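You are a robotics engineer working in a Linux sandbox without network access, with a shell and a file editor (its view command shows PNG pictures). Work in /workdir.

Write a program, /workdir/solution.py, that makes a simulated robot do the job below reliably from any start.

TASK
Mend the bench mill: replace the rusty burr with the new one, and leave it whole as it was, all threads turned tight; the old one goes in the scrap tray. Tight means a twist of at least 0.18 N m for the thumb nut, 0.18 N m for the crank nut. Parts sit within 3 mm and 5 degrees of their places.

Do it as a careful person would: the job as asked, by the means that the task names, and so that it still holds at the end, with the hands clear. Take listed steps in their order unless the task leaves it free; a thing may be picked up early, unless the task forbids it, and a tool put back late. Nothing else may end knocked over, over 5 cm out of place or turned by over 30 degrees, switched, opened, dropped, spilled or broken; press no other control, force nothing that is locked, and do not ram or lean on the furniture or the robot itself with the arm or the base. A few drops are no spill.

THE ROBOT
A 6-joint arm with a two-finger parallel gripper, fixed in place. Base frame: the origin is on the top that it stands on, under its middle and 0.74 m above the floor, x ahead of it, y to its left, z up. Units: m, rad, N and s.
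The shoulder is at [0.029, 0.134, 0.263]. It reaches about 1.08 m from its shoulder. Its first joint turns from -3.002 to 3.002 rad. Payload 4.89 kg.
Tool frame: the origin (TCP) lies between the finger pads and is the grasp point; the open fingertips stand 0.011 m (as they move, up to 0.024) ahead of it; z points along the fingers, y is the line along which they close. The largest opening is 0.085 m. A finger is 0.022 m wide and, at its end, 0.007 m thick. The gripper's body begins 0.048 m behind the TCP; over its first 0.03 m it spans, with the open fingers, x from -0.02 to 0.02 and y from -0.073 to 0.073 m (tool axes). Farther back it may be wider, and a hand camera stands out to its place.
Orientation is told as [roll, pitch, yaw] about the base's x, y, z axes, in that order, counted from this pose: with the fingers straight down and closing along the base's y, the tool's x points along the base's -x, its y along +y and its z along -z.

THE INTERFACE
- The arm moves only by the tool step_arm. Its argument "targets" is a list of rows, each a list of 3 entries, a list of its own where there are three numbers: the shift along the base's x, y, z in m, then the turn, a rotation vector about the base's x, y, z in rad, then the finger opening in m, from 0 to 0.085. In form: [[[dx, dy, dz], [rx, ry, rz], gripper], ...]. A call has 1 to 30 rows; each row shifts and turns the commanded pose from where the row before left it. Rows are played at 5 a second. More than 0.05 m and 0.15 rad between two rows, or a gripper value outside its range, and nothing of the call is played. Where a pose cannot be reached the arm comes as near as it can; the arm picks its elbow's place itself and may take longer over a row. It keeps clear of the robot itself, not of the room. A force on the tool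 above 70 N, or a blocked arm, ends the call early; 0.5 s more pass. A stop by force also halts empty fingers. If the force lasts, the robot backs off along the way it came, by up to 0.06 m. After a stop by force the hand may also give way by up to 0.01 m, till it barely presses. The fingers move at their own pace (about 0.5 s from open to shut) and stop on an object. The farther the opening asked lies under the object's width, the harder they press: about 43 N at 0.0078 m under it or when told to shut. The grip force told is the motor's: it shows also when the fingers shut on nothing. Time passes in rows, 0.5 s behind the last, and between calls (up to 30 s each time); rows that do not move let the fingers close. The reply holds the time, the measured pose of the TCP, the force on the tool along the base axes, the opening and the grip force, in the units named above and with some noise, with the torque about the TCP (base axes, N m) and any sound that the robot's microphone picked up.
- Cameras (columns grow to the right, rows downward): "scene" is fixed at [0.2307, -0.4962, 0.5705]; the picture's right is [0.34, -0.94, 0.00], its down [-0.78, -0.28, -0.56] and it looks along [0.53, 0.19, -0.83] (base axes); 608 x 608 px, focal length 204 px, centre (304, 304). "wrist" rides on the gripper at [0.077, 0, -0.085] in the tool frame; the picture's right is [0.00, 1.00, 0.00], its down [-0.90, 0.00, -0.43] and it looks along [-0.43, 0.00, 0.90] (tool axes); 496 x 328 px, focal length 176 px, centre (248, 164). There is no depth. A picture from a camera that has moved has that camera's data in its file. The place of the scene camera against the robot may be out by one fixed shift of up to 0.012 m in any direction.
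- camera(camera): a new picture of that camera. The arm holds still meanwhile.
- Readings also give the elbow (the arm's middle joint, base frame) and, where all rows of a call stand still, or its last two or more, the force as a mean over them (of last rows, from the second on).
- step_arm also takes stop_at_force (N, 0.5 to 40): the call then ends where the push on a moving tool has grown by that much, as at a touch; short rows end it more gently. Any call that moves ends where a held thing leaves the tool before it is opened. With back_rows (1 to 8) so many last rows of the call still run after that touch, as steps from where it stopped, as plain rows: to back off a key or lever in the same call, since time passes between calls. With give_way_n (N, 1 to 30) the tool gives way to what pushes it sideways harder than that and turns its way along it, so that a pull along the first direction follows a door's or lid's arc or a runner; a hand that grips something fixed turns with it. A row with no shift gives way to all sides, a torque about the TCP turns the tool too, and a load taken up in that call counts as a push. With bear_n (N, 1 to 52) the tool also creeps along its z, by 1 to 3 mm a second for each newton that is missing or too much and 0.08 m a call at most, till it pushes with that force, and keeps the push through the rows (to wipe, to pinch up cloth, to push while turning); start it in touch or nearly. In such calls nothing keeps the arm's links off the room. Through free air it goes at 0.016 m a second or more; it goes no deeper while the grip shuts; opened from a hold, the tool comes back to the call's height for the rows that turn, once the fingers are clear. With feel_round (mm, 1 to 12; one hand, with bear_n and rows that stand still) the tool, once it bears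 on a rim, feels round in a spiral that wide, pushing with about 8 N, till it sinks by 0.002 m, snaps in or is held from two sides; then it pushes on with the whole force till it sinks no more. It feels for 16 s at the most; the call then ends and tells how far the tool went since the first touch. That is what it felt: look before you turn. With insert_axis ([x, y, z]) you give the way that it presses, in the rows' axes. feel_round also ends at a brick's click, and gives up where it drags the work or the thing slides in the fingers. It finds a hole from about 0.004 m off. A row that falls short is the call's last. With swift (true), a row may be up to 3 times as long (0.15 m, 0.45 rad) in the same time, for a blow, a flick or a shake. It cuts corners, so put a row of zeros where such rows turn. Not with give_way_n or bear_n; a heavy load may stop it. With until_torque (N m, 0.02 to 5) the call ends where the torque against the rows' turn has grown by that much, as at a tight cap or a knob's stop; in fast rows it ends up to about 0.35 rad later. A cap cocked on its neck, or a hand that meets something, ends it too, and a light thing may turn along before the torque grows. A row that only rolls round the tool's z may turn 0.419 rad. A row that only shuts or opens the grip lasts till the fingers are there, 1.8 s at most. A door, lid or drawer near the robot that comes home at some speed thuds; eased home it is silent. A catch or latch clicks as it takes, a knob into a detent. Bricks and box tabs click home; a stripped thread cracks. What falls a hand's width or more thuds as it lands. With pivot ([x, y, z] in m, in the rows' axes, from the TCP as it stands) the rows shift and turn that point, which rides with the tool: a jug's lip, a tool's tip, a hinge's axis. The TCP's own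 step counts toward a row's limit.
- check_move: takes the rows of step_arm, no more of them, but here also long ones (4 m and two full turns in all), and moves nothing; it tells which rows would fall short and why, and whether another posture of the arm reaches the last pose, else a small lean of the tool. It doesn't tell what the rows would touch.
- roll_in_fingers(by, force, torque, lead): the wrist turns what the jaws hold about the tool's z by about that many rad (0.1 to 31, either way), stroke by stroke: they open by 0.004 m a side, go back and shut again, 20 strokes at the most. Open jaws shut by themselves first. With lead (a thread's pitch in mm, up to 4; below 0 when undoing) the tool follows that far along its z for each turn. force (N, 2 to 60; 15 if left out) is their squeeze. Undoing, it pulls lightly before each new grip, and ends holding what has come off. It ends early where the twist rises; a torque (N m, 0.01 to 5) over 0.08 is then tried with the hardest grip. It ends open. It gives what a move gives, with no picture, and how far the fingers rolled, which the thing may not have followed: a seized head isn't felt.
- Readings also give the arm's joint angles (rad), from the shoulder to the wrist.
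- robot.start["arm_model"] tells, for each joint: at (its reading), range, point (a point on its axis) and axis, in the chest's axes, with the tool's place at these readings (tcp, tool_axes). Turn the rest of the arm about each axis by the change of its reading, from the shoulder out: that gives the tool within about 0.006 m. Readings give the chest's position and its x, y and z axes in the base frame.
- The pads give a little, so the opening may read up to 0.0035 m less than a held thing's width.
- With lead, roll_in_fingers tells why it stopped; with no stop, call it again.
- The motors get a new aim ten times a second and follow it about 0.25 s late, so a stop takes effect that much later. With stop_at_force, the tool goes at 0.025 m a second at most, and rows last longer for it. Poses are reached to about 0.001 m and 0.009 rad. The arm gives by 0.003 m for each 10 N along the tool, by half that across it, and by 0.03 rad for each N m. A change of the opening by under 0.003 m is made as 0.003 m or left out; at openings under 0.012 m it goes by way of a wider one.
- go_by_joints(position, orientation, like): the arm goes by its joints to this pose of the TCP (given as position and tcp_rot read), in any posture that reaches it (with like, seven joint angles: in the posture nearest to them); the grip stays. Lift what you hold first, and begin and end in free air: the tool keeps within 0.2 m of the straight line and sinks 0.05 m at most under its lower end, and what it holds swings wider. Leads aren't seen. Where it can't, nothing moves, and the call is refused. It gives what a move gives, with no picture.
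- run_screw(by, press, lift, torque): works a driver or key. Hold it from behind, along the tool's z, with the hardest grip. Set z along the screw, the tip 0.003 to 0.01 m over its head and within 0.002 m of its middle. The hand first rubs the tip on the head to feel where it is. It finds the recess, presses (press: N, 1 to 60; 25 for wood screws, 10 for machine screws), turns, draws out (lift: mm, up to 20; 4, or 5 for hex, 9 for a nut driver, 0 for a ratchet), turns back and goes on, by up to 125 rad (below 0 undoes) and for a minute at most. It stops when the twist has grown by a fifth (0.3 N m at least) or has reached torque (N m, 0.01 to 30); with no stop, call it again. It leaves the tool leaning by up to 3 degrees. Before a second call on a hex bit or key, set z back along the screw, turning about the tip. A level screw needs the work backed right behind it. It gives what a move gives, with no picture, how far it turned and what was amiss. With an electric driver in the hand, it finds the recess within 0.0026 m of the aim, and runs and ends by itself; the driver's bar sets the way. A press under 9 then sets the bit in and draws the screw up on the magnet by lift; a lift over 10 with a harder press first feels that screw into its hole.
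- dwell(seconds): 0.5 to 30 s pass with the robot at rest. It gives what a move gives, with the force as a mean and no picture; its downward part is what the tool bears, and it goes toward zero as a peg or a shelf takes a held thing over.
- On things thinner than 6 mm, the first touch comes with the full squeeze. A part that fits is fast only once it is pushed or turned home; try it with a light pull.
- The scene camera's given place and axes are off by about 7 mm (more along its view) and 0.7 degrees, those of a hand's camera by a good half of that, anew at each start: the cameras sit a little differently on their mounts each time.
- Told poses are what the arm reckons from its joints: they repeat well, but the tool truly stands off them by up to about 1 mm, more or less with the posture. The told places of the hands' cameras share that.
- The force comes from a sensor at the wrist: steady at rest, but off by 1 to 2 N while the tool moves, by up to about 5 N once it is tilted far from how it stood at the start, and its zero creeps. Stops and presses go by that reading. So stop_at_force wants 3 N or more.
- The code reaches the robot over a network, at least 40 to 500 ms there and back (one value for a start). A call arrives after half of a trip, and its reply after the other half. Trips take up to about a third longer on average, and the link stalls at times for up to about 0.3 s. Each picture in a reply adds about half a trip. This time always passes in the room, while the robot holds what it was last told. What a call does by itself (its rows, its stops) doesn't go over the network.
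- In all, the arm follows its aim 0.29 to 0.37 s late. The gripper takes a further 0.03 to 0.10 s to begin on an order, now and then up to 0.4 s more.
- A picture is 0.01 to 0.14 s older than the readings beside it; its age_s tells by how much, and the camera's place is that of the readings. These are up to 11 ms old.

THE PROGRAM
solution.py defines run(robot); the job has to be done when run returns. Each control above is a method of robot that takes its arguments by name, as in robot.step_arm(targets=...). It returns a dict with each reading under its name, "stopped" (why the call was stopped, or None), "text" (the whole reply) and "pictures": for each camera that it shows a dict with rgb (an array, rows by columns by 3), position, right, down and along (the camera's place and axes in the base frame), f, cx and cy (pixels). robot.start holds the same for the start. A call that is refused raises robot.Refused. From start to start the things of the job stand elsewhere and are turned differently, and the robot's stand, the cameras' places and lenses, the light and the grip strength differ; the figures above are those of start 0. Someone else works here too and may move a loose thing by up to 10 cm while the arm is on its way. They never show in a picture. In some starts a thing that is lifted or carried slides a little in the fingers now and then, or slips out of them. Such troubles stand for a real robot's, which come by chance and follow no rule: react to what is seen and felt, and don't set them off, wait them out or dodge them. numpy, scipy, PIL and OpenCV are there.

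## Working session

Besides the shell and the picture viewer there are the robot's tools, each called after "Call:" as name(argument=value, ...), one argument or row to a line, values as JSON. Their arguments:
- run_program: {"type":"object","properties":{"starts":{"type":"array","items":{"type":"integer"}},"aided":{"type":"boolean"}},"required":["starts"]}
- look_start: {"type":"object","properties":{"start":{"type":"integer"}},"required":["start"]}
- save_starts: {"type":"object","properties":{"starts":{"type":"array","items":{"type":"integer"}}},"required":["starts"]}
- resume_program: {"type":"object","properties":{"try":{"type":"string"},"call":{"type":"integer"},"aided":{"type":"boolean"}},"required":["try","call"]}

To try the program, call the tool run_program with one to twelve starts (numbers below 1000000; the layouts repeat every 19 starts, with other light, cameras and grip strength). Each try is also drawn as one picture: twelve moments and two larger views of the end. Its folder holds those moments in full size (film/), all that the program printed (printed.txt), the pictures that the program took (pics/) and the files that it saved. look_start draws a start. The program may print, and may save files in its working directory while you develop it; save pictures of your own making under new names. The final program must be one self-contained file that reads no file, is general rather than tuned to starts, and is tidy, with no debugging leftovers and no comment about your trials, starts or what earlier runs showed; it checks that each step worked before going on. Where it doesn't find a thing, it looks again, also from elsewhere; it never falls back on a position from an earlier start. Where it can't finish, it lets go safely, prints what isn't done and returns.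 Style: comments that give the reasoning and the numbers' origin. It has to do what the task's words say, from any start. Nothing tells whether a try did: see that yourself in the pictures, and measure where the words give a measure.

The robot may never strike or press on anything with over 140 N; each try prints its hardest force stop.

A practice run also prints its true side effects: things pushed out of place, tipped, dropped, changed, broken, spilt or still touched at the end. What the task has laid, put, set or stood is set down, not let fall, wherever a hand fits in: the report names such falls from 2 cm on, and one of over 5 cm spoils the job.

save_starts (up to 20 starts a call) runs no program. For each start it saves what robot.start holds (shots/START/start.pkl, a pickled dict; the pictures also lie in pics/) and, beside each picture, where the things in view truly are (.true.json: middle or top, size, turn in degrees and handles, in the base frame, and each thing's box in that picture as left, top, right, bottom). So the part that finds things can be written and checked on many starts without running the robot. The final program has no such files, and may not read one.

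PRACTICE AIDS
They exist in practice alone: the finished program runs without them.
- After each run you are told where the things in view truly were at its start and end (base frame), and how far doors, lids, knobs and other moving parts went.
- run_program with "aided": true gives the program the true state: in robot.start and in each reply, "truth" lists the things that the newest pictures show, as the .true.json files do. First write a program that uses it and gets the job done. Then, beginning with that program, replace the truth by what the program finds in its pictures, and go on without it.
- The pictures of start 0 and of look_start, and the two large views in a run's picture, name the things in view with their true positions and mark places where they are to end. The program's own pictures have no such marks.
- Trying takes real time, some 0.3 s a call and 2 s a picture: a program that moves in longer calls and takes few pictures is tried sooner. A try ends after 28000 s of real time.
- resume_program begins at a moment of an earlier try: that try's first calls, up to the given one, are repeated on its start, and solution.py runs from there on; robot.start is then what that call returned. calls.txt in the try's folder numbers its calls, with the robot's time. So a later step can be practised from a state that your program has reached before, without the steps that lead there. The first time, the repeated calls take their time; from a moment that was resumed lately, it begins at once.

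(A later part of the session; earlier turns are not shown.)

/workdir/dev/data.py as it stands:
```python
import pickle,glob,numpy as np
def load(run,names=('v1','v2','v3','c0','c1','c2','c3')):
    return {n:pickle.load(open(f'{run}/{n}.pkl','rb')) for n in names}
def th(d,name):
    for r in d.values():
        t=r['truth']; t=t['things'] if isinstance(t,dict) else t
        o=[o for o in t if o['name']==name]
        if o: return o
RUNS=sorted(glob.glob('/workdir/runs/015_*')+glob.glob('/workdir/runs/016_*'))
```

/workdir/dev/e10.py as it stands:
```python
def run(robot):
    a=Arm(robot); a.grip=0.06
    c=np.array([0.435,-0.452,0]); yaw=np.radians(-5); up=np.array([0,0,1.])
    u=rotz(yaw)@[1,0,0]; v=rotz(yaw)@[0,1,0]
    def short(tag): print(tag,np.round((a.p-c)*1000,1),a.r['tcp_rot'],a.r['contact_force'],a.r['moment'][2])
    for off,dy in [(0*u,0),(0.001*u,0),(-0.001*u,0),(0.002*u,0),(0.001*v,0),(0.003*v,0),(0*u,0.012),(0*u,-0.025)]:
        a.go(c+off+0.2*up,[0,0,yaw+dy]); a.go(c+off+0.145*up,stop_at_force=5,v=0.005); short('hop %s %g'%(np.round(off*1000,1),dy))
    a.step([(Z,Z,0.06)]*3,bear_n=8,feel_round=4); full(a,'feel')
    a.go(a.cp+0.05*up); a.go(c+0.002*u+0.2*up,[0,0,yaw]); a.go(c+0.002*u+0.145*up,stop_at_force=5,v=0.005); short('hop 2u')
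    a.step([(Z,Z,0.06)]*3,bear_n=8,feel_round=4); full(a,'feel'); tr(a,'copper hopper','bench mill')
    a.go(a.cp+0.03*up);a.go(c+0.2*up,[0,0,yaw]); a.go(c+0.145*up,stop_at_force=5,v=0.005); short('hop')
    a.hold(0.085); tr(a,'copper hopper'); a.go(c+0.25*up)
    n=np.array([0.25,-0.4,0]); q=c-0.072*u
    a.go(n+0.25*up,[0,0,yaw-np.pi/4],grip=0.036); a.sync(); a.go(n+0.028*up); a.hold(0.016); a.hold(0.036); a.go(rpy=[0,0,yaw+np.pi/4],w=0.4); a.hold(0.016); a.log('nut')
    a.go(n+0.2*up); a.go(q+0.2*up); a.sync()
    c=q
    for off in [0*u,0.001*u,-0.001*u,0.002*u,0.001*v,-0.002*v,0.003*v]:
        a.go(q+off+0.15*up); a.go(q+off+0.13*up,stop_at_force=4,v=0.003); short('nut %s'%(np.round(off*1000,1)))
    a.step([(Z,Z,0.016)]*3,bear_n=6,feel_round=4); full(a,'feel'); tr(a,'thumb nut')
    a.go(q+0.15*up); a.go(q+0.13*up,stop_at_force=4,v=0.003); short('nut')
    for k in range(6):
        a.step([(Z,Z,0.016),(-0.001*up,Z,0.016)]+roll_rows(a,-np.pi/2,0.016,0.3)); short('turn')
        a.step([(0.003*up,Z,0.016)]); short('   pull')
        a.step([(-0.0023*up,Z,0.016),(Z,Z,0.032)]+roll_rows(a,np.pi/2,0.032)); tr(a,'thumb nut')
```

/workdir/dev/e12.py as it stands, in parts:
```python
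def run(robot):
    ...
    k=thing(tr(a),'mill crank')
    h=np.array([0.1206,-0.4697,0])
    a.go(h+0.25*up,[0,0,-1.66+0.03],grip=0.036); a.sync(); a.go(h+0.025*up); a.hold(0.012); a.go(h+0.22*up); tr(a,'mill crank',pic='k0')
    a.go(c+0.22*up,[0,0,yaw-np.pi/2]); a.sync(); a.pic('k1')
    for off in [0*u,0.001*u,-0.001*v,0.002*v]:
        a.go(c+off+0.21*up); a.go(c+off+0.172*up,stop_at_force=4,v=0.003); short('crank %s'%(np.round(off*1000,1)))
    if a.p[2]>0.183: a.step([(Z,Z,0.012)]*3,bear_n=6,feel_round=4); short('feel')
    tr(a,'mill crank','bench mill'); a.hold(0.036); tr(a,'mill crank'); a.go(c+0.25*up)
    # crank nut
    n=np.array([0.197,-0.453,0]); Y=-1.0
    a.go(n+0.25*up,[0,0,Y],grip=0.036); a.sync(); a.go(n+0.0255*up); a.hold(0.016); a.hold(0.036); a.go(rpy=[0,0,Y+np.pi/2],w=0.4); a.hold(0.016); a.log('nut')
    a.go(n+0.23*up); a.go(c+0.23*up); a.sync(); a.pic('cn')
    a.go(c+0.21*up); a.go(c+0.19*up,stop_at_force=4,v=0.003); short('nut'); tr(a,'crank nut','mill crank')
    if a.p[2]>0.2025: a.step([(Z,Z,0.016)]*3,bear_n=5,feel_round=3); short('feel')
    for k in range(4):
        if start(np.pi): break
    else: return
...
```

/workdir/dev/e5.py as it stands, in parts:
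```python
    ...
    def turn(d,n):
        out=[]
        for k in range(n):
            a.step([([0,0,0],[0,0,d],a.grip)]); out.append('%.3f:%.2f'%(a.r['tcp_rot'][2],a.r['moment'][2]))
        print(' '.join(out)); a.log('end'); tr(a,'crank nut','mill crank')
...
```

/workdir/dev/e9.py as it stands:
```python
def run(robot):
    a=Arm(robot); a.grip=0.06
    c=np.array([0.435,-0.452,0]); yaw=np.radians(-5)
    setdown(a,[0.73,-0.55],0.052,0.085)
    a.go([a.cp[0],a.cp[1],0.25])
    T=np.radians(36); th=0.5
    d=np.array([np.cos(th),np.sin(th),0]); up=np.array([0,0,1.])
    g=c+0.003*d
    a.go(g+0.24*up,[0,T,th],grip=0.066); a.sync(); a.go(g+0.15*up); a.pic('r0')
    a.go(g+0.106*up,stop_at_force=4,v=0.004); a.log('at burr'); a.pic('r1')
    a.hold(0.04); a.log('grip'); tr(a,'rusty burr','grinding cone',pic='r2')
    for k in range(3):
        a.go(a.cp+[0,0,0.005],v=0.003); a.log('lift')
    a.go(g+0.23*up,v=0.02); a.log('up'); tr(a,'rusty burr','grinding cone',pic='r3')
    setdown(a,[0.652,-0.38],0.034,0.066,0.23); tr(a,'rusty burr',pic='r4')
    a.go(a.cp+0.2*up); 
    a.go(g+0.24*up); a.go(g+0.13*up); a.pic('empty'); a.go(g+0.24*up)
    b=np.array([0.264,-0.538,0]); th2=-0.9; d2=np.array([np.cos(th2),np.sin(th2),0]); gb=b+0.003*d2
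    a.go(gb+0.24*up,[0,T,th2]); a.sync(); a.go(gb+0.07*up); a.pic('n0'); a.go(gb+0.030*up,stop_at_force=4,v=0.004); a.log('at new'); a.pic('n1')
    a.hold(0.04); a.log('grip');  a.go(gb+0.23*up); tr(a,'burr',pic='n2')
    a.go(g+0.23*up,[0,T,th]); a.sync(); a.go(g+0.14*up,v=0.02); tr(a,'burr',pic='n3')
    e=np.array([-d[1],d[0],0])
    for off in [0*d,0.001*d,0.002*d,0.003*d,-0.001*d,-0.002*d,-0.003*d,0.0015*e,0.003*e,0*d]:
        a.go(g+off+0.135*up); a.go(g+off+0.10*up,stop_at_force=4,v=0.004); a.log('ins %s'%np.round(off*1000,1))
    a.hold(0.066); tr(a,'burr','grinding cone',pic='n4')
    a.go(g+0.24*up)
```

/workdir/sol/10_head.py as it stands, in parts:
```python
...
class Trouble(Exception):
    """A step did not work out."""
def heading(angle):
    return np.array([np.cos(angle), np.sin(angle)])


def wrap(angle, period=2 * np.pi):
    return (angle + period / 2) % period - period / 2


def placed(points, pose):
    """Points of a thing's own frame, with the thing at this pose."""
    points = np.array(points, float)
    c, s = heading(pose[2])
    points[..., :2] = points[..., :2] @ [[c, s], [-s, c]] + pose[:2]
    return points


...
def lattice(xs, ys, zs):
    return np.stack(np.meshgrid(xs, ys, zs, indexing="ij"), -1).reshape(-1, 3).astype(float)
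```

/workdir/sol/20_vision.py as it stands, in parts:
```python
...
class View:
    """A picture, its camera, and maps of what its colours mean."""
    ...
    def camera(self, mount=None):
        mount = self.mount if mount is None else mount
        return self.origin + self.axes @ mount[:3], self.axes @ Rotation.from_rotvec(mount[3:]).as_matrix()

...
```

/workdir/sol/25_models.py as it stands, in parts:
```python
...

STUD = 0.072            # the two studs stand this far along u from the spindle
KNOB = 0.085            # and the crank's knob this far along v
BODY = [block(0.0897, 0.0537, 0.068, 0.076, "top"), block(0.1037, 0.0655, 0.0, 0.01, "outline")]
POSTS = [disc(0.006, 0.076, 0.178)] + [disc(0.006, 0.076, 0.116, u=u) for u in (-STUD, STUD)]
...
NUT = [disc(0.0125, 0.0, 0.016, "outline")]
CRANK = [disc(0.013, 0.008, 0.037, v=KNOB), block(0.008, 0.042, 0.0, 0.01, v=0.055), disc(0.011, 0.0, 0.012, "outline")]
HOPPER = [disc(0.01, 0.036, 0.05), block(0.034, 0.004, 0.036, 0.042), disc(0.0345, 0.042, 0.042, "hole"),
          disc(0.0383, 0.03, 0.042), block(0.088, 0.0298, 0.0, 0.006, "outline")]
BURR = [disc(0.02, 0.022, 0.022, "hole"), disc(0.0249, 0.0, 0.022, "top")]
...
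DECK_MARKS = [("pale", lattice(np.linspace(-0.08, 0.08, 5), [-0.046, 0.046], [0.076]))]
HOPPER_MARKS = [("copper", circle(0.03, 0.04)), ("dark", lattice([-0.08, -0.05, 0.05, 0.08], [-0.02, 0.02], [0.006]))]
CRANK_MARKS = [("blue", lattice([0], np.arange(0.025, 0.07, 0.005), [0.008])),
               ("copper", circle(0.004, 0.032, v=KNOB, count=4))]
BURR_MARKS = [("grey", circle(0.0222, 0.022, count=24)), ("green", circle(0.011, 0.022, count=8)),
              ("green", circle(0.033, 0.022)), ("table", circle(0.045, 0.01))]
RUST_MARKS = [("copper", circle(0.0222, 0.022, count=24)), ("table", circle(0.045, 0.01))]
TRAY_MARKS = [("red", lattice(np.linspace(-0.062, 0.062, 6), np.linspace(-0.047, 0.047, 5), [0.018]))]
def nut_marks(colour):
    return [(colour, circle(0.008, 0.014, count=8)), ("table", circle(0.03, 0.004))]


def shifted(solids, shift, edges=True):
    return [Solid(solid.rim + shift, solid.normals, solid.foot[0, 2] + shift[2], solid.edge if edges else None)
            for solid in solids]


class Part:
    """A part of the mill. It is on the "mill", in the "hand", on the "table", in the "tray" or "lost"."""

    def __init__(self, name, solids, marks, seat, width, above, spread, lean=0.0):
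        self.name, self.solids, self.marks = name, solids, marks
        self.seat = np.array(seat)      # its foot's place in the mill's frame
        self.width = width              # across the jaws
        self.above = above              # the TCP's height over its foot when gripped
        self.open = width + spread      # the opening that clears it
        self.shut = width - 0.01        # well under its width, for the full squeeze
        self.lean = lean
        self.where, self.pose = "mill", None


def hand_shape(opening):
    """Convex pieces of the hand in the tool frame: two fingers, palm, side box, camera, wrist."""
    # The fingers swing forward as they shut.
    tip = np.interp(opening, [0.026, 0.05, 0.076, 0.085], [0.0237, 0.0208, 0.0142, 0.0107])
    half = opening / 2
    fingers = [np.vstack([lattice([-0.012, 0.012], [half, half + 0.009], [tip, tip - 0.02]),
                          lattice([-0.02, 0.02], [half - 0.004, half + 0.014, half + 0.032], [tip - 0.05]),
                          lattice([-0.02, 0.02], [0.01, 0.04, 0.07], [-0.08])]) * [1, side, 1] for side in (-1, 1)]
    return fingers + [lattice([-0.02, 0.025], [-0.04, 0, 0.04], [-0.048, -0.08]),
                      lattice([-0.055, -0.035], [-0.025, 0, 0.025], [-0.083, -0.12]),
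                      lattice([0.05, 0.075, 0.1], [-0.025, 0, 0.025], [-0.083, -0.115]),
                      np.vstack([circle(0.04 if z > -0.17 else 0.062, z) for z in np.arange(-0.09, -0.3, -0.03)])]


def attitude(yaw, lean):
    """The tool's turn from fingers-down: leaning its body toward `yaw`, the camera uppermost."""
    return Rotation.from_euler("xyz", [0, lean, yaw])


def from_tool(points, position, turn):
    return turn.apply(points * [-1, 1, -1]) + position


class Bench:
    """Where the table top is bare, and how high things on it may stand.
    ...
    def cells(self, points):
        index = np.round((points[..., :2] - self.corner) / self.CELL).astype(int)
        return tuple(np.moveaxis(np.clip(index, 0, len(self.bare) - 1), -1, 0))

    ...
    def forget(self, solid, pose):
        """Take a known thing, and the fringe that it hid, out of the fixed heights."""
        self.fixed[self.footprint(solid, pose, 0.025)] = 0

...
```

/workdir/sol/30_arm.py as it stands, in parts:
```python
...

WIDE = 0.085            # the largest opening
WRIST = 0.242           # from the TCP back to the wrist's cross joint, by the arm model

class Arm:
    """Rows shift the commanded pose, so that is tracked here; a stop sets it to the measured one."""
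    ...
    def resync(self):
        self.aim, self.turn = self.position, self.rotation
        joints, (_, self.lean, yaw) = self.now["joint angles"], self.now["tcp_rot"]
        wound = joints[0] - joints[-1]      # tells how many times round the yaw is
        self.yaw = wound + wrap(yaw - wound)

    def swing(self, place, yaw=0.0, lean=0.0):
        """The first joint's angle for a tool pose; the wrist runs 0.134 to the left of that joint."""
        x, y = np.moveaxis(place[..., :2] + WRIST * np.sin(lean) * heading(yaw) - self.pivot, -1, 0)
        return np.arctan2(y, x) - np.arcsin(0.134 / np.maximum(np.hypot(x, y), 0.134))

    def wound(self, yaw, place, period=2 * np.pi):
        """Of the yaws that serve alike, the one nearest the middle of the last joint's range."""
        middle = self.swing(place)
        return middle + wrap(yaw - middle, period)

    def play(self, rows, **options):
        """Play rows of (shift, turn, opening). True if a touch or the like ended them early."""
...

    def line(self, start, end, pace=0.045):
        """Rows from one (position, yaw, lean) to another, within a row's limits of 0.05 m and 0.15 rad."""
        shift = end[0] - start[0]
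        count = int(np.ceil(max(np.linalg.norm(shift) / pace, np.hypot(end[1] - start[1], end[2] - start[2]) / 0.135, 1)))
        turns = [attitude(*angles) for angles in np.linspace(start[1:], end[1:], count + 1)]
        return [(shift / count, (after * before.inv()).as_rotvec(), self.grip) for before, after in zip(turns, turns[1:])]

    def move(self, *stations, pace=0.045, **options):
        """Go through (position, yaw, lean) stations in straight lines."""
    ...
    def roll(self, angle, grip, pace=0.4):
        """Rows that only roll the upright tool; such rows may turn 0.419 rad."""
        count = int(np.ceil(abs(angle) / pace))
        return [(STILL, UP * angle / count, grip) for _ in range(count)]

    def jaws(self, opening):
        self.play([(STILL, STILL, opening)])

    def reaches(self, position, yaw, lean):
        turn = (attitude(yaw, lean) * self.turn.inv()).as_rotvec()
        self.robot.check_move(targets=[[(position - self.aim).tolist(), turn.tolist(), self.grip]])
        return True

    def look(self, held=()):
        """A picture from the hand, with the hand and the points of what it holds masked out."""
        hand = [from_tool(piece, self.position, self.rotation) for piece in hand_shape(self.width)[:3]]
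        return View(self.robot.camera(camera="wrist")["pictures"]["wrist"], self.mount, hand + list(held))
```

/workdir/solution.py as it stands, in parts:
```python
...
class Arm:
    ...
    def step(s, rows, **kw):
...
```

```bash
cd /workdir; python3 - <<'E'
s=open('sol/30_arm.py').read()
a=s.index('    def reaches'); 
s=s[:a]+'''    def reaches(self, position, yaw, lean):
        """Whether the arm gets there, by way of a point high above, without meeting itself."""
        above = np.append(position[:2], max(self.aim[2], position[2]))
        rows = self.line((self.aim, self.yaw, self.lean), (above, yaw, lean), 1.0, 1.0) + [(position - above, STILL, self.grip)]
        return "would fall short" not in self.robot.check_move(targets=[[a.tolist(), b.tolist(), c] for a, b, c in rows])

    def look(self):
        """A picture from the hand, with the hand itself masked out."""
        hand = [from_tool(piece, self.position, self.rotation) for piece in hand_shape(self.width)[:3]]
        return View(self.robot.camera(camera="wrist")["pictures"]["wrist"], self.mount, hand)

'''
s=s.replace('def line(self, start, end, pace=0.045):','def line(self, start, end, pace, spin=0.135):').replace('/ 0.135, 1)))','/ spin, 1)))')
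open('sol/30_arm.py','w').write(s)
s=open('sol/25_models.py').read()
a=s.index('class Part:'); b=s.index('def hand_shape')
s=s[:a]+'''class Part:
    """A part of the mill. It is on the "mill", in the "hand", on the "table", in the "tray" or "lost"."""

    def __init__(self, name, solids, marks, seat, width, above, facing=None, lean=0.0, stroke=None, start=None):
        self.name, self.solids, self.marks = name, solids, marks
        self.seat = np.array(seat, float)       # its foot's place in the mill's frame
        self.width = width                      # across the jaws
        self.open = min(width + 0.015, WIDE)
        self.shut = width - 0.01                # well under its width, for the full squeeze
        self.above = above                      # the TCP's height over its foot when gripped
        self.facing = facing                    # the tool's yaw against its own; None if it is round
        self.lean = lean
        self.stroke = stroke                    # a nut: how far the hand has room to turn it at a time
        self.start = start                      # a nut: its foot's height where the thread begins
        self.where = "mill"
        self.pose = None                        # where it lies, or was last seen
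        self.turn = 0.0                         # the tool's yaw against its own in the present grip
        self.mill = None                        # the mill's pose as measured from over the seat
        self.home = None                        # its pose in that frame, as the gripping hand saw it


'''+s[b:]
s=s.replace('STUD = 0.072 ','WIDE = 0.085            # the largest opening\nSTUD = 0.072 ')
open('sol/25_models.py','w').write(s)
s=open('sol/30_arm.py').read().replace('WIDE = 0.085            # the largest opening\n','');open('sol/30_arm.py','w').write(s)
E
cat > sol/40_job.py <<'E'

# ---------------------------------------------------------------- the job

SURVEY = 0.45           # from this height a picture takes in a whole table
HOVER = 0.25            # the fingertips clear the crank's knob (0.191) by 35 mm
LEAN = 0.63             # the spindle stands 80 mm over the burr, so only a leaning palm gets past it
PITCH = 0.00125         # of all three threads
TIGHT = 0.3             # N m: 0.18 is asked; the rest covers the wrist sensor's error of about 0.03


def relative(pose, frame):
    """A pose as seen from another."""
    return np.append(placed(pose[:2] - frame[:2], (0, 0, -frame[2])), wrap(pose[2] - frame[2]))


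def gap(a, b):
    """How far a point 70 mm out on a thing moves between two poses, at the most."""
    return np.linalg.norm(a[:2] - b[:2]) + 0.07 * abs(wrap(a[2] - b[2]))


class Job:
    def __init__(self, robot):
        self.arm = Arm(robot)
        # The fingertips reach 24 mm past the TCP; `above` keeps them 2 to 3 mm over a part's foot.
        self.crank_nut = Part("crank nut", NUT, nut_marks("dark"), (0, 0, 0.166), 0.025, 0.0265,
                              stroke=1.5 * np.pi, start=0.1733)
        self.crank = Part("crank", CRANK, CRANK_MARKS, (0, 0, 0.154), 0.022, 0.025, facing=-np.pi / 2)
        # Beside the hopper's bowl the fingers have room for a quarter turn.
        self.thumb_nuts = [Part("thumb nut", NUT, nut_marks("brass"), (u, 0, 0.104), 0.025, 0.0265,
                                stroke=np.pi / 2, start=0.1103) for u in (STUD, -STUD)]
        self.hopper = Part("hopper", HOPPER, HOPPER_MARKS, (0, 0, 0.098), 0.076, 0.049, facing=0.0)
        self.old_burr = Part("rusty burr", BURR, RUST_MARKS, (0, 0, 0.076), 0.05, 0.032, lean=LEAN)
        self.new_burr = Part("new burr", BURR, BURR_MARKS, (0, 0, 0.076), 0.05, 0.032, lean=LEAN)
        self.new_burr.where = "lost"
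        self.stack = [self.crank_nut, self.crank, *self.thumb_nuts, self.hopper]
        self.parts = self.stack + [self.old_burr, self.new_burr]
        self.mill = self.bench = self.tray = self.burr_yaw = None

    # ------------------------------------------------------------ what stands where

    def held(self):
        return next((part for part in self.parts if part.where == "hand"), None)

    def mill_solids(self, measured=()):
        """The mill as it stands now. Its body's edges are measured, and those of the parts named."""
        solids = POSTS + BODY
        for part in self.parts:
            if part.where == "mill":
                solids = shifted(part.solids, part.seat, part in measured) + solids
        return sorted(solids, key=lambda solid: -solid.rim[0, 2])

    def mill_marks(self):
        marks = list(DECK_MARKS)
        for part in (self.hopper, self.crank):
            if part.where == "mill":
                marks += [(colour, points + part.seat) for colour, points in part.marks]
        return marks if len(marks) > 1 else marks + BARE_MARKS

    def heights(self, margin, mill=True, but=None):
        things = [(part.solids, part.pose) for part in self.parts if part.where == "table" and part is not but]
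        return self.bench.heights(things + [(self.mill_solids(), self.mill)] * mill, margin)

    def headroom(self, heights, position, yaw, lean, opening):
        """How far the hand could sink from this pose before it meets something."""
        points = from_tool(np.vstack(hand_shape(opening)), position, attitude(yaw, lean))
        return np.min(points[:, 2] - heights[self.bench.cells(points)])

    def overswing(self, place, yaw=0.0, lean=0.0):
        """How much farther the first joint turns for this pose than the thumb nuts need anyway.

        The shoulder sticks out to the arm's left and sweeps the table behind it as the arm turns right.
        """
        needed = min(self.arm.swing(placed(nut.seat, self.mill)) for nut in self.thumb_nuts)
        return np.maximum(needed - self.arm.swing(place, yaw, lean), 0)

    # ------------------------------------------------------------ getting about

    def check_hold(self):
        part = self.held()
        if part and self.arm.width < part.width - 0.005:
            part.where, part.pose = "lost", np.append(self.arm.position[:2], self.arm.yaw - part.turn)
            raise Trouble(f"the {part.name} slipped out of the fingers")

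    def go(self, *stations):
        stopped = self.arm.move(*stations)
        self.check_hold()
        if stopped or np.linalg.norm(self.arm.position - stations[-1][0]) > 0.005:
            self.arm.resync()
            raise Trouble("the arm did not get to where it was sent")

    def go_height(self, z):
        self.go((np.append(self.arm.aim[:2], z), self.arm.yaw, self.arm.lean))

    def feel_to(self, z, force=4):
        touched = self.arm.feel_to(z, force)
        self.check_hold()
        return touched

    def travel(self, place, z, yaw, lean=0.0):
        """Up, across and down, passing 15 mm or more over everything on the way."""
        arm, part = self.arm, self.held()
        level = max(z, arm.aim[2])
        if self.bench:
            heights = self.heights(0.02)
            for x, y, turned, leant in np.linspace([*arm.aim[:2], arm.yaw, arm.lean], [*place[:2], yaw, lean], 30):
                level = max(level, 0.015 - self.headroom(heights, np.array([x, y, 0]), turned, leant, WIDE))
                for solid in part.solids if part else ():
                    under = heights[self.bench.cells(placed(solid.rim, (x, y, turned - part.turn)))]
                    level = max(level, under.max() + part.above + 0.015)
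        stations = [(np.append(arm.aim[:2], level), arm.yaw, arm.lean), (np.append(place[:2], level), yaw, lean),
                    (np.append(place[:2], z), yaw, lean)]
        # The arm lags its aim, so a station is repeated to keep it from cutting that corner.
        self.go(stations[0], stations[0], stations[1], stations[1], stations[2])

    def look_at(self, place, z, side=0.0):
        """A picture of a place, taken from its left as the arm sees it, or from so much farther round."""
        bearing = np.arctan2(*(place[:2] - self.arm.pivot)[::-1]) + np.pi / 2 + side
        stand = place[:2] + 0.3 * z * heading(bearing)
        if not self.held():
            self.arm.grip = WIDE
        self.travel(stand, z, self.arm.wound(bearing + np.pi, stand))
        return self.arm.look()

    def lookouts(self, place):
        """Pictures of a place from ever more sides, each with how far round it to search."""
        for z, side, reach in ((0.3, 0, 0.16), (0.3, -1.3, 0.16), (SURVEY, 0, 0.5), (SURVEY, -1.3, 0.5), (SURVEY, 1.3, 0.5)):
            try:
                yield self.look_at(place, z, side), reach
            except Trouble:
                self.check_hold()

    # ------------------------------------------------------------ looking

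    def spot_mill(self, view, near, reach):
        for score, pose in search(view, self.mill_marks(), near, reach, np.radians(np.arange(0, 360, 5)), 0.004):
            if self.mill is not None and self.crank.where != "mill":        # then both ends look alike
                pose[2] = self.mill[2] + wrap(pose[2] - self.mill[2], np.pi)
            pose, agreement = fit([view], self.mill_solids([self.hopper]), pose)
            if score > 0.55 and agreement > 0.5:
                return pose
        return None

    def survey(self):
        """Find the mill, calibrate the hand camera on it, and map the table round it."""
        arm, views = self.arm, []
        arm.grip = WIDE
        for bearing in (0.0, -0.7, 0.7, -1.4, 1.4):
            stand = arm.pivot + 0.52 * heading(bearing)
            self.travel(stand, SURVEY, bearing)
            views.append(arm.look())
            self.mill = self.spot_mill(views[-1], stand, 0.55)
            if self.mill is not None:
                break
        else:
            raise Trouble("the mill is nowhere to be seen")
        # A look back from 45 degrees farther round shows what slopes away behind tall things.
        stand = placed(self.mill[:2] - arm.pivot, (*arm.pivot, np.pi / 4))
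        self.travel(stand, SURVEY, arm.wound(np.arctan2(*(self.mill[:2] - stand)[::-1]), stand))
        views.append(arm.look())
        first = arm.wound(self.mill[2], self.mill, np.pi / 2) - 0.75 * np.pi
        self.travel(self.mill, SURVEY, first)
        close = [arm.look()]
        pose = self.spot_mill(close[0], self.mill, 0.15)
        if pose is None:
            raise Trouble("the mill is not where it seemed to be")
        self.travel(pose, HOVER, first)
        for quarter in range(4):
            if quarter:
                arm.play(arm.roll(np.pi / 2, WIDE) + [(STILL, STILL, WIDE)])
            close.append(arm.look())
        arm.mount[:] = 0
        self.mill, agreement = fit(close, self.mill_solids([self.hopper]), pose, (6, 5, 4, 3, 2, 1.5, 1.5), True)
        if agreement < 0.7:
            raise Trouble("the pictures of the mill do not agree")
        views += close
        bench = Bench(views, self.mill[:2])
        bench.forget(BODY[1], self.mill)
        self.tray = max((search(view, TRAY_MARKS, self.mill, 0.6, TRAY_YAWS, 0.005, 1)[0] for view in views),
                        key=lambda found: found[0])[1]
        self.bench = bench
        # A true burr is a ring in the same place from every side.
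        self.new_burr.pose = self.mill.copy()
        rings = [found for view in views for found in search(view, BURR_MARKS, self.mill, 0.6, [0], 0.002, 1)]
        rings = [(score, pose) for score, pose in rings if score > 0.75]
        if rings:
            self.new_burr.pose = max(rings, key=lambda ring: sum(s for s, p in rings if gap(p, ring[1]) < 0.015))[1]
            self.new_burr.where = "table"
            bench.forget(BURR[1], self.new_burr.pose)

    def spot(self, part, view, reach):
        """The pose of a part on the table near where it was last seen, or None."""
        yaws = [0] if part.facing is None else np.radians(np.arange(0, 360, 5))
        others = [other.pose for other in self.parts if other.where == "table" and other is not part]
        for score, pose in search(view, part.marks, part.pose, reach, yaws, 0.002):
            if part is self.hopper:                                         # both ends look alike
                pose[2] = part.pose[2] + wrap(pose[2] - part.pose[2], np.pi)
            if score > 0.7 and all(np.linalg.norm(pose[:2] - other[:2]) > 0.015 for other in others):
                pose, agreement = fit([view], part.solids, pose, (4, 3, 2, 1.5))
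                if agreement > 0.45:
                    return pose
        return None

    def find(self, part):
        for view, reach in self.lookouts(part.pose.copy()):
            pose = self.spot(part, view, reach)
            if pose is not None:
                part.where, part.pose = "table", pose
                return
        raise Trouble(f"the {part.name} is nowhere to be seen")

    def find_mill(self):
        for view, reach in self.lookouts(self.mill.copy()):
            pose = self.spot_mill(view, self.mill, reach)
            if pose is not None:
                self.mill = pose
                return
        raise Trouble("the mill is nowhere to be seen")

    def find_tray(self):
        for view, reach in self.lookouts(self.tray.copy()):
            score, pose = search(view, TRAY_MARKS, self.tray, reach, TRAY_YAWS, 0.004, 1)[0]
            if score > 0.8:
                self.tray = pose
                return
        raise Trouble("the scrap tray is nowhere to be seen")

    def see_between_fingers(self, part, guess, foot):
        pose, agreement = fit([self.arm.look()], shifted(part.solids, foot * UP), guess, (7, 5, 3, 2, 1.5))
        if agreement < 0.4 or np.linalg.norm(pose[:2] - guess[:2]) > 0.006:
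            raise Trouble(f"the {part.name} is not between the fingers as it should be")
        if part.facing is None:
            pose[2] = guess[2]
        return pose

    # ------------------------------------------------------------ choosing grips and places

    def grip_point(self, part, place, yaw, foot=0.0):
        # Leaning pads meet the ring at their ends, 3 mm ahead of the TCP.
        return np.append(place[:2] + 0.003 * bool(part.lean) * heading(yaw), foot + part.above)

    def fits(self, part, heights, place, yaw, foot=0.0):
        """Whether the open hand has room for the part there; a nut is also gripped crosswise."""
        point = self.grip_point(part, place, yaw, foot)
        return all(self.headroom(heights, point, turned, part.lean, part.open) > -0.008 * (not foot)
                   for turned in ([yaw, yaw + np.pi / 4, yaw + np.pi / 2] if part.stroke else [yaw]))

    def choose_yaw(self, part, pose, foot=0.0, mill=True):
        """The tool's yaw for a grip: clear of other things, and with the least swing of the shoulder."""
        arm = self.arm
        if part.facing is None:
            yaws = arm.swing(pose) + np.radians(np.arange(-150, 61 if part.stroke else 151, 10))
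        else:
            yaws = [arm.wound(pose[2] + part.facing + half, pose) for half in (0, np.pi)]
        options = []
        for margin in (0.03, 0.02, 0.01):
            heights = self.heights(margin, mill, but=part)
            options += [(self.overswing(pose, yaw, part.lean) + 0.02 * abs(yaw - arm.yaw) - 5 * margin, yaw)
                        for yaw in yaws if self.fits(part, heights, pose, yaw, foot)]
        for _, yaw in sorted(options)[:25]:
            if arm.reaches(self.grip_point(part, pose, yaw, foot), yaw, part.lean):
                return yaw
        raise Trouble(f"the hand has no room at the {part.name}")

    def free_spot(self, part):
        """A bare place near the mill for a part, with room for the hand, and the tool's yaw there."""
        arm, bench = self.arm, self.bench
        heights = self.heights(0.02)
        room = ndimage.distance_transform_edt(bench.bare & (heights == 0)) * bench.CELL
        places = bench.places[::2, ::2][room[::2, ::2] > 0.03]
        if self.new_burr.where == "table":      # the leaning hand needs more room round that
            places = places[np.linalg.norm(places - self.new_burr.pose[:2], axis=1) > 0.14]
        cost = np.linalg.norm(places - self.mill[:2], axis=1) + 2 * self.overswing(places)
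        rims = np.vstack([solid.rim for solid in part.solids])
        for place in places[np.argsort(cost)]:
            yaws = arm.swing(place) + np.radians(np.arange(-120, 61 if part.stroke else 121, 30))
            for yaw in sorted(yaws, key=lambda yaw: abs(yaw - arm.yaw) + 9 * self.overswing(place, yaw, part.lean)):
                if (room[bench.cells(placed(rims, (*place, yaw - part.turn)))].min() > 0.015
                        and self.fits(part, heights, place, yaw)
                        and arm.reaches(self.grip_point(part, place, yaw), yaw, part.lean)):
                    return place, yaw
        raise Trouble(f"there is no room to put the {part.name} down")

    # ------------------------------------------------------------ picking up and setting down

    def grasp(self, part):
        self.arm.jaws(part.shut)
        if abs(self.arm.width - part.width) > 0.004:
            raise Trouble(f"the fingers did not find the {part.name}")

    def lower_fingers(self, part, foot):
        """Down round a part, the last stretch by feel, in case it is not quite there."""
        self.go_height(foot + part.above + 0.025)
        if self.feel_to(foot + part.above) and self.arm.position[2] > foot + part.above + 0.003:
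            raise Trouble(f"the fingers met something on the way down to the {part.name}")

    def pick(self, part):
        arm = self.arm
        for _ in range(4):
            if part.where == "lost":
                self.find(part)
            yaw = self.choose_yaw(part, part.pose)
            arm.grip = WIDE if part.lean else part.open + 0.01 * (part is not self.hopper)
            self.travel(self.grip_point(part, part.pose, yaw), part.above + 0.06, yaw, part.lean)
            pose = self.spot(part, arm.look(), 0.15)
            if pose is None:
                part.where = "lost"
                continue
            moved, part.pose = np.linalg.norm(pose[:2] - part.pose[:2]), pose
            if part.facing is not None:
                change = wrap(pose[2] + part.facing - yaw, np.pi)
                moved, yaw = max(moved, 0.05 * abs(change)), yaw + change
            if moved < 0.008:
                break
        else:
            raise Trouble(f"the {part.name} does not stay in its place")
        arm.grip = part.open
        self.go((self.grip_point(part, pose, yaw, 0.03), yaw, part.lean))
        self.lower_fingers(part, 0.0)
        self.grasp(part)
        if part.stroke:     # flat pads centre a thing one way only, so a nut is gripped crosswise too
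            arm.play([(STILL, STILL, part.open)] + arm.roll(np.pi / 2, part.open))
            self.grasp(part)
        part.where, part.turn = "hand", arm.yaw - pose[2]

    def set_down(self, part, place, yaw, floor=0.0):
        """Lower the held part until it rests, and only then let go."""
        arm = self.arm
        point = self.grip_point(part, place, yaw, floor)
        self.travel(point, point[2] + 0.045, yaw, part.lean)
        if not self.feel_to(point[2] - 0.012, 3) or arm.position[2] > point[2] + 0.014:
            self.bench.bare &= np.linalg.norm(self.bench.places - place[:2], axis=2) > 0.06
            raise Trouble(f"the place for the {part.name} is not clear")
        arm.jaws(part.open)
        part.where, part.pose = "table", np.append(place[:2], arm.yaw - part.turn)
        self.go_height(point[2] + 0.05)

    def park(self, part):
        self.set_down(part, *self.free_spot(part))

    # ------------------------------------------------------------ work at the mill

    def seat_yaw(self, part):
        """The tool's yaw at a part's seat; for a nut, the middle of its strokes."""
        if part.lean:
            if self.burr_yaw is None:
                self.burr_yaw = self.choose_yaw(part, self.mill, part.seat[2], mill=False) - self.mill[2]
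            return self.arm.wound(self.mill[2] + self.burr_yaw, self.mill)
        period = np.pi / 4 if part is self.crank_nut else np.pi     # the nuts have eight flats
        return self.arm.wound(self.mill[2] + (part.facing or 0.0), placed(part.seat, self.mill), period)

    def hover(self, part):
        """Measure the mill from over a part's seat, with an empty hand.

        The same view serves when the part comes off and goes on, so its errors cancel.
        """
        arm = self.arm
        for _ in range(4):
            yaw = self.seat_yaw(part)
            arm.grip = WIDE
            self.travel(placed(part.seat, self.mill), HOVER, yaw, part.lean)
            pose, agreement = fit([arm.look()], self.mill_solids(), self.mill, (4, 3, 2, 1.5))
            if agreement < 0.6:
                self.find_mill()
                continue
            moved, self.mill = gap(pose, self.mill), pose
            if moved < 0.006:
                if part.mill is None or gap(pose, part.mill) > 0.0008:      # less than that is noise
                    part.mill = pose
                return yaw
        raise Trouble("the mill does not stay in its place")

    def reach_in(self, part, yaw):
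        """Put the open fingers round a part that sits on the mill."""
        self.arm.grip = part.open
        point = self.grip_point(part, placed(part.seat, part.mill), yaw)
        self.go((np.append(point[:2], HOVER), yaw, part.lean))
        self.lower_fingers(part, part.seat[2])

    def lift_off(self, part):
        """Draw a part straight up off its post, stopping if it catches."""
        clear = (0.118 if part in self.thumb_nuts else 0.18) + part.above
        if self.feel_to(min(clear, self.arm.aim[2] + 0.03), 14):
            part.where = "mill"
            raise Trouble(f"the {part.name} does not come off")
        self.go_height(clear + 0.01)

    def feel_axis(self, nut, low):
        """Centre the hand on a nut: jaws that shut off-centre are pushed sideways."""
        arm = self.arm
        for _ in range(3):
            worst = 0.0
            for yaw in (low + np.pi / 2, low):
                arm.play([(STILL, STILL, nut.open)] + arm.roll(yaw - arm.yaw + 1e-6, nut.open))
                free = arm.force
                self.grasp(nut)
                closing = np.append(heading(yaw + np.pi / 2), 0)
                push = (arm.force - free) @ closing
                axis = arm.position + closing * push / PAD_STIFFNESS
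                worst = max(worst, abs(push))
                arm.play([(STILL, STILL, nut.open), (closing * ((axis - arm.aim) @ closing), STILL, nut.open)])
            if worst < 4:
                break
        nut.seat[:2] = relative(arm.aim, nut.mill)[:2]

    def regrip(self, nut, yaw, z):
        """Rows that open, turn back to a yaw at a height, and shut again."""
        arm, loose = self.arm, nut.width + 0.008
        return ([(STILL, STILL, loose), ((z - arm.aim[2]) * UP, STILL, loose)] + arm.roll(yaw - arm.yaw + 1e-6, loose)
                + [(STILL, STILL, loose), (STILL, STILL, nut.shut)])

    def pull(self, nut, zero):
        """Whether a nut holds against a 3 mm lift, which takes about 8 N while it is on its thread."""
        self.arm.play([(0.003 * UP, STILL, nut.shut)])
        return self.arm.force[2] - zero < -3

    def unscrew(self, nut, low):
        arm = self.arm
        zero, lead = arm.force[2], PITCH * nut.stroke / (2 * np.pi)
        for stroke in range(int(12 * 2 * np.pi / nut.stroke)):      # twelve turns would clear any stud
            z = min(nut.seat[2] + stroke * lead, nut.start + 0.002) + nut.above
            stopped = arm.play(self.regrip(nut, low, z) + [(lead / 2 * UP, STILL, nut.shut)]
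                               + arm.roll(nut.stroke, nut.shut) + [((0.003 + lead / 2) * UP, STILL, nut.shut)])
            if stopped or abs(arm.width - nut.width) > 0.004:
                raise Trouble(f"the fingers lost the {nut.name}")
            # The stroke ends on a 3 mm lift, which takes about 8 N while the nut is on its thread.
            if arm.force[2] - zero > -3 and not self.feel_to(arm.aim[2] + 0.006, 6):
                return
        raise Trouble(f"the {nut.name} does not come undone")

    def insert(self, part, point, yaw, foot, slack):
        """Lower the held part at a point until its foot is at that height, feeling round if it catches."""
        arm, depth = self.arm, foot + part.above
        top = (0.116 if part in self.thumb_nuts else 0.178) + part.above
        self.travel(point, top + 0.008, yaw, part.lean)
        for offset in [np.zeros(2)] + [0.0012 * heading(yaw + turn) for turn in (0, np.pi, np.pi / 2, -np.pi / 2)]:
            if offset.any():
                self.go_height(arm.position[2] + 0.005)
                self.go((np.append(point[:2] + offset, arm.aim[2]), yaw, part.lean))
            if not self.feel_to(depth - 0.005) or arm.position[2] < depth - 0.004:
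                break
            if arm.position[2] > depth + slack and not part.lean:
                arm.play([(STILL, STILL, part.shut)] * 3, bear_n=6, feel_round=3)
                self.check_hold()
            if abs(arm.position[2] - depth) <= slack:
                return
        raise Trouble(f"the {part.name} does not go home")

    def screw_down(self, nut, high):
        """Turn a nut down until it resists. Gives the turns made and the twist sensor's zero."""
        arm = self.arm
        lead, foot = PITCH * nut.stroke / (2 * np.pi), arm.aim[2] - nut.above
        turns = 0.0
        while turns < 10:
            engaged = nut.where == "mill"
            arm.play(self.regrip(nut, high, foot + nut.above)[:-1])
            zero_force, zero_twist = arm.force[2], arm.twist
            # Until the thread has taken, the nut is pressed down by 1 mm, about 3 N.
            stopped = arm.play([(STILL, STILL, nut.shut), (-(lead / 2 if engaged else 0.001) * UP, STILL, nut.shut)]
                               + arm.roll(-nut.stroke, nut.shut, 0.3), until_torque=0.1)
            if abs(arm.width - nut.width) > 0.004:
                nut.where = "mill" if engaged else "lost"
                raise Trouble(f"the fingers lost the {nut.name}")
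            turns += (high - arm.yaw) / (2 * np.pi)
            if stopped:
                return turns, zero_twist
            if engaged:
                foot = max(foot - lead, nut.seat[2])
            elif self.pull(nut, zero_force):
                nut.where, turns = "mill", nut.stroke / (2 * np.pi)
            elif turns > 2.5:
                break
        raise Trouble(f"the {nut.name} does not run down its thread")

    def tighten(self, nut, high, zero):
        """Turn on in small steps; the twist grows by about 0.03 N m with each."""
        arm = self.arm
        for _ in range(60):
            if arm.yaw < high - nut.stroke:
                arm.play(self.regrip(nut, high, nut.seat[2] + nut.above)[:-1])
                zero = arm.twist
                self.grasp(nut)
            arm.play([(STILL, -0.05 * UP, nut.shut)])
            if arm.twist - zero > TIGHT:
                arm.jaws(nut.shut)
                if arm.twist - zero > TIGHT - 0.04:     # a second reading rules out a chance peak
                    return
        raise Trouble(f"the {nut.name} does not get tight")

    def release(self, part):
        self.arm.jaws(part.open)
        part.where = "mill"

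    # ------------------------------------------------------------ the steps

    def take_off(self, part):
        arm = self.arm
        if part is self.old_burr:
            self.find_tray()
        if part.where == "mill":
            yaw = self.hover(part)
            if part.stroke:
                low = yaw - part.stroke / 2
                self.reach_in(part, low + np.pi / 2)
                self.feel_axis(part, low)
                self.unscrew(part, low)
            else:
                self.reach_in(part, yaw)
                seat = np.append(placed(part.seat, part.mill)[:2], part.mill[2])
                part.home = relative(self.see_between_fingers(part, seat, part.seat[2]), part.mill)
                self.grasp(part)
            part.where, part.turn = "hand", arm.yaw - part.mill[2]
            self.lift_off(part)
        if part is self.old_burr:
            if part.where != "hand":
                self.pick(part)
            self.set_down(part, self.tray, self.choose_yaw(part, self.tray, 0.03), 0.004)
            part.where = "tray"
            self.new_burr.mill, self.new_burr.home = part.mill, part.home
        elif part.where == "hand":
            self.park(part)
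        elif part.where == "lost":
            self.find(part)

    def put_on(self, part):
        arm = self.arm
        yaw = self.hover(part)
        if part.stroke:
            high = yaw + part.stroke / 2
            if part.where == "mill":
                self.reach_in(part, high)
            else:
                self.pick(part)
                self.insert(part, placed(part.seat, part.mill), high, part.start, 0.002)
            turns, zero = self.screw_down(part, high)
            self.tighten(part, high, zero)
        else:
            self.pick(part)
            goal = np.append(placed(part.home[:2], part.mill), part.mill[2] + part.home[2])
            if part is self.crank:
                goal[2] += np.radians(1.5)      # tightening its nut drags it back by about that
            if part.facing is not None:
                yaw = arm.wound(goal[2] + part.turn, goal)
            self.travel(self.grip_point(part, goal, yaw), 0.19 + part.above, yaw, part.lean)
            seen = self.see_between_fingers(part, goal, arm.position[2] - part.above)
            point = arm.position[:2] + goal[:2] - seen[:2]
            yaw += wrap(arm.rotation.as_euler("xyz")[2] - arm.yaw) + wrap(goal[2] - seen[2])
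            self.insert(part, point, yaw, part.seat[2], 0.002)
        self.release(part)
        self.go_height(HOVER)

    def recover(self):
        """Get the hand up and empty, whatever state a step left it in."""
        arm, part = self.arm, self.held()
        arm.resync()
        if not part:
            arm.jaws(min(arm.width + 0.014, WIDE))
        self.feel_to(arm.aim[2] + 0.03, 15)
        self.go_height(max(arm.aim[2], HOVER))
        if part:
            self.park(part)

    def persist(self, step, *parts):
        """Try a step up to four times. Each try starts from what is seen then."""
        for attempt in range(4):
            try:
                if attempt:
                    self.recover()
                return step(*parts)
            except Trouble as trouble:
                print(f"Trouble: {trouble}.")
        raise Trouble("four tries failed")

    def mend(self):
        self.persist(self.survey)
        for part in self.stack + [self.old_burr]:
            self.persist(self.take_off, part)
        for part in [self.new_burr] + self.stack[::-1]:
            self.persist(self.put_on, part)


PAD_STIFFNESS = 15000
TRAY_YAWS = np.radians(np.arange(0, 180, 10))
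BARE_MARKS = [("table", np.vstack([lattice([-0.13, 0.13], [-0.04, 0, 0.04], [0.0]), lattice([-0.07, 0, 0.07], [-0.09, 0.09], [0.0])]))]


def run(robot):
    job = Job(robot)
    try:
        job.mend()
        print("Done.")
    except Trouble as trouble:
        print("Not done", trouble)
E
cat > dev/trace.py <<'E'

# ---- development tracing only
import pickle as _pk, functools as _ft, sys as _sys
np.set_printoptions(precision=4, suppress=True, linewidth=250)
_LOG=open('trace.txt','w'); _J={}
def _w(*a): print(*a,file=_LOG,flush=True)
def _stack():
    f=_sys._getframe(2); n=[]
    while f:
        if f.f_code.co_name in Job.__dict__: n.append(f.f_code.co_name)
        f=f.f_back
    return '<'.join(n[:2])
class _Spy:
    def __init__(s,r): s.r=r; s.start=r.start; s.Refused=r.Refused; s.n=0
    def __getattr__(s,k):
        fn=getattr(s.r,k)
        def call(**kw):
            s.n+=1; r=fn(**kw)
            if k=='camera':
                r['pictures']['wrist']['n']=s.n
                _pk.dump(dict(r,arm={a:b for a,b in _J['job'].arm.now.items() if a not in('pictures','truth')},mount=_J['job'].arm.mount.copy()),open('p%04d.pkl'%s.n,'wb'))
                t=r.get('truth') or []; t=t['things'] if isinstance(t,dict) else t
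                ch=[(o['name'],o.get('centre'),o.get('yaw'),o.get('tilt')) for o in t]
                new=[c for c in ch if str(c) not in _J.setdefault('seen',set())]; _J['seen'].update(map(str,ch))
                _w('#%d PIC'%s.n,_stack(),*new)
            elif k=='step_arm':
                _w('#%d %.1f'%(s.n,r['time_s']),_stack(),np.array(r['position'])*1e3,r['tcp_rot'],'F',r['contact_force'],'Mz',r['moment'][2],'w',r['width'],'j1',r['joint angles'][0],
                   ' '.join(a for a in kw if a!='targets'),(r['stopped'] or '')[:90],r.get('sound',''),r.get('the tool went since the first touch',''))
            return r
        return call
_fit=fit
def fit(views,solids,pose,*a,**k):
    p,q=_fit(views,solids,pose,*a,**k); S=np.array([1e3,1e3,57.2958]); _w('   fit',_stack(),(np.array(pose)*S).round(1),'->',(p*S).round(2),'%.2f'%q,(views[0].mount*1e3).round(1) if len(views)>1 else ''); return p,q
_search=search
def search(*a,**k):
    f=_search(*a,**k); _w('   search',_stack(),[(round(float(s),2),(p*[1e3,1e3,57.3]).round().tolist()) for s,p in f[:2]]); return f
_init=Job.__init__
def _i(s,r): _J['job']=s; _init(s,r)
Job.__init__=_i
_persist=Job.persist
def _p(s,step,*parts):
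    _w('==',step.__name__,*[p.name for p in parts]); _pk.dump({k:v for k,v in s.__dict__.items() if k!='arm'}|{'mount':s.arm.mount},open('state%04d.pkl'%s.arm.robot.n,'wb')) if False else None
    return _persist(s,step,*parts)
Job.persist=_p
_ti=Trouble.__init__
def _t(s,*a): _w('!! TROUBLE',*a); _ti(s,*a)
Trouble.__init__=_t
_run=run
def run(robot):
    _run(_Spy(robot)); print('sim end', _J['job'].arm.now['time_s'])
E
cat > dev/build.sh <<'E'
#!/bin/bash
cd /workdir; cat sol/[0-8]*.py > solution.py; [ "$1" = final ] || cat dev/trace.py >> solution.py; python3 -m py_compile solution.py && wc -l solution.py
E
chmod +x dev/build.sh; dev/build.sh; sed -i "s#glob.glob('/workdir/runs/016_\*')#[]#" dev/data.py
```

```text
1127 solution.py
```

Call:
run_program(
  starts=[20,24],
  aided=true,
)

```text
start 20: the program ran to its end; ended at 926 s after 416 calls; force stops 0; side effects: none; picture: runs/017_start20/film.png
truly, at the start (base frame, m): bench mill middle [0.501, -0.326, 0.089], turned -10.0 degrees; grinding cone middle [0.501, -0.326, 0.086], turned -10.0 degrees; burr middle [0.271, -0.344, 0.011], turned 89.0 degrees; copper hopper middle [0.501, -0.326, 0.123], turned -10.0 degrees; mill crank middle [0.508, -0.284, 0.173], turned 80.0 degrees; thumb nut middle [0.43, -0.314, 0.112], turned -10.0 degrees; thumb nut middle [0.572, -0.338, 0.112], turned -10.0 degrees; crank nut middle [0.501, -0.326, 0.174], turned -10.0 degrees; rusty burr middle [0.501, -0.326, 0.087], turned -10.0 degrees; burr scrap top [0.702, -0.33, 0.004], turned 0.0 degrees; leaflet middle [0.64, -0.006, 0.133], turned -2.0 degrees
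truly, at the end (base frame, m): bench mill middle [0.5, -0.324, 0.089], turned -10.0 degrees; grinding cone middle [0.501, -0.324, 0.086], turned -10.0 degrees; burr middle [0.501, -0.323, 0.087], turned -13.0 degrees; copper hopper middle [0.501, -0.325, 0.123], turned -10.0 degrees; mill crank middle [0.503, -0.151, 0.019], turned -155.0 degrees; thumb nut middle [0.43, -0.312, 0.112], turned -41.0 degrees; thumb nut middle [0.571, -0.337, 0.112], turned -22.0 degrees; crank nut middle [0.622, -0.205, 0.008], turned 57.0 degrees; rusty burr middle [0.701, -0.324, 0.015], turned 12.0 degrees; burr scrap top [0.702, -0.33, 0.004], turned 0.0 degrees; scrap tray middle [0.702, -0.33, 0.013], turned 0.0 degrees; white grounds cup middle [0.587, -0.545, 0.019], turned -14.0 degrees; leaflet middle [0.64, -0.006, 0.133], turned -2.0 degrees
Trouble: the hopper slipped out of the fingers.
Trouble: the crank is not between the fingers as it should be.
Trouble: the crank slipped out of the fingers.
Trouble: the hand has no room at the crank.
Trouble: the hand has no room at the crank.
Not done four tries failed
sim end 926.2

start 24: the program ran to its end; ended at 1068 s after 460 calls; force stops 0; side effects: burr crank is still touched; picture: runs/017_start24/film.png
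truly, at the start (base frame, m): bench mill middle [0.481, -0.373, 0.089], turned 24.0 degrees; grinding cone middle [0.481, -0.373, 0.086], turned 24.0 degrees; burr middle [0.175, -0.312, 0.011], turned -39.0 degrees; copper hopper middle [0.481, -0.373, 0.123], turned 24.0 degrees; mill crank middle [0.464, -0.334, 0.173], turned 114.0 degrees; thumb nut middle [0.415, -0.402, 0.112], turned 24.0 degrees; thumb nut middle [0.547, -0.344, 0.112], turned 24.0 degrees; crank nut middle [0.481, -0.373, 0.174], turned 24.0 degrees; rusty burr middle [0.481, -0.373, 0.087], turned 24.0 degrees; burr scrap top [0.702, -0.38, 0.004], turned 0.0 degrees; leaflet middle [0.645, -0.078, 0.133], turned 17.0 degrees
truly, at the end (base frame, m): bench mill middle [0.48, -0.372, 0.089], turned 23.0 degrees; grinding cone middle [0.48, -0.372, 0.086], turned 23.0 degrees; burr middle [0.48, -0.372, 0.087], turned -141.0 degrees; copper hopper middle [0.48, -0.372, 0.123], turned 23.0 degrees; mill crank middle [0.462, -0.336, 0.208], turned 118.0 degrees; thumb nut middle [0.414, -0.401, 0.112], turned 10.0 degrees; thumb nut middle [0.546, -0.344, 0.112], turned 144.0 degrees; crank nut middle [0.522, -0.513, 0.008], turned -134.0 degrees; rusty burr middle [0.701, -0.382, 0.015], turned -33.0 degrees; burr scrap top [0.702, -0.38, 0.004], turned 0.0 degrees; scrap tray middle [0.702, -0.38, 0.013], turned 0.0 degrees; white grounds cup middle [0.587, -0.595, 0.019], turned -14.0 degrees; leaflet middle [0.645, -0.078, 0.133], turned 17.0 degrees
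Trouble: the fingers did not find the thumb nut.
Trouble: the crank is not between the fingers as it should be.
Trouble: the crank is not between the fingers as it should be.
Trouble: the crank is not between the fingers as it should be.
Trouble: the crank is not between the fingers as it should be.
Not done four tries failed
sim end 1068.0
```

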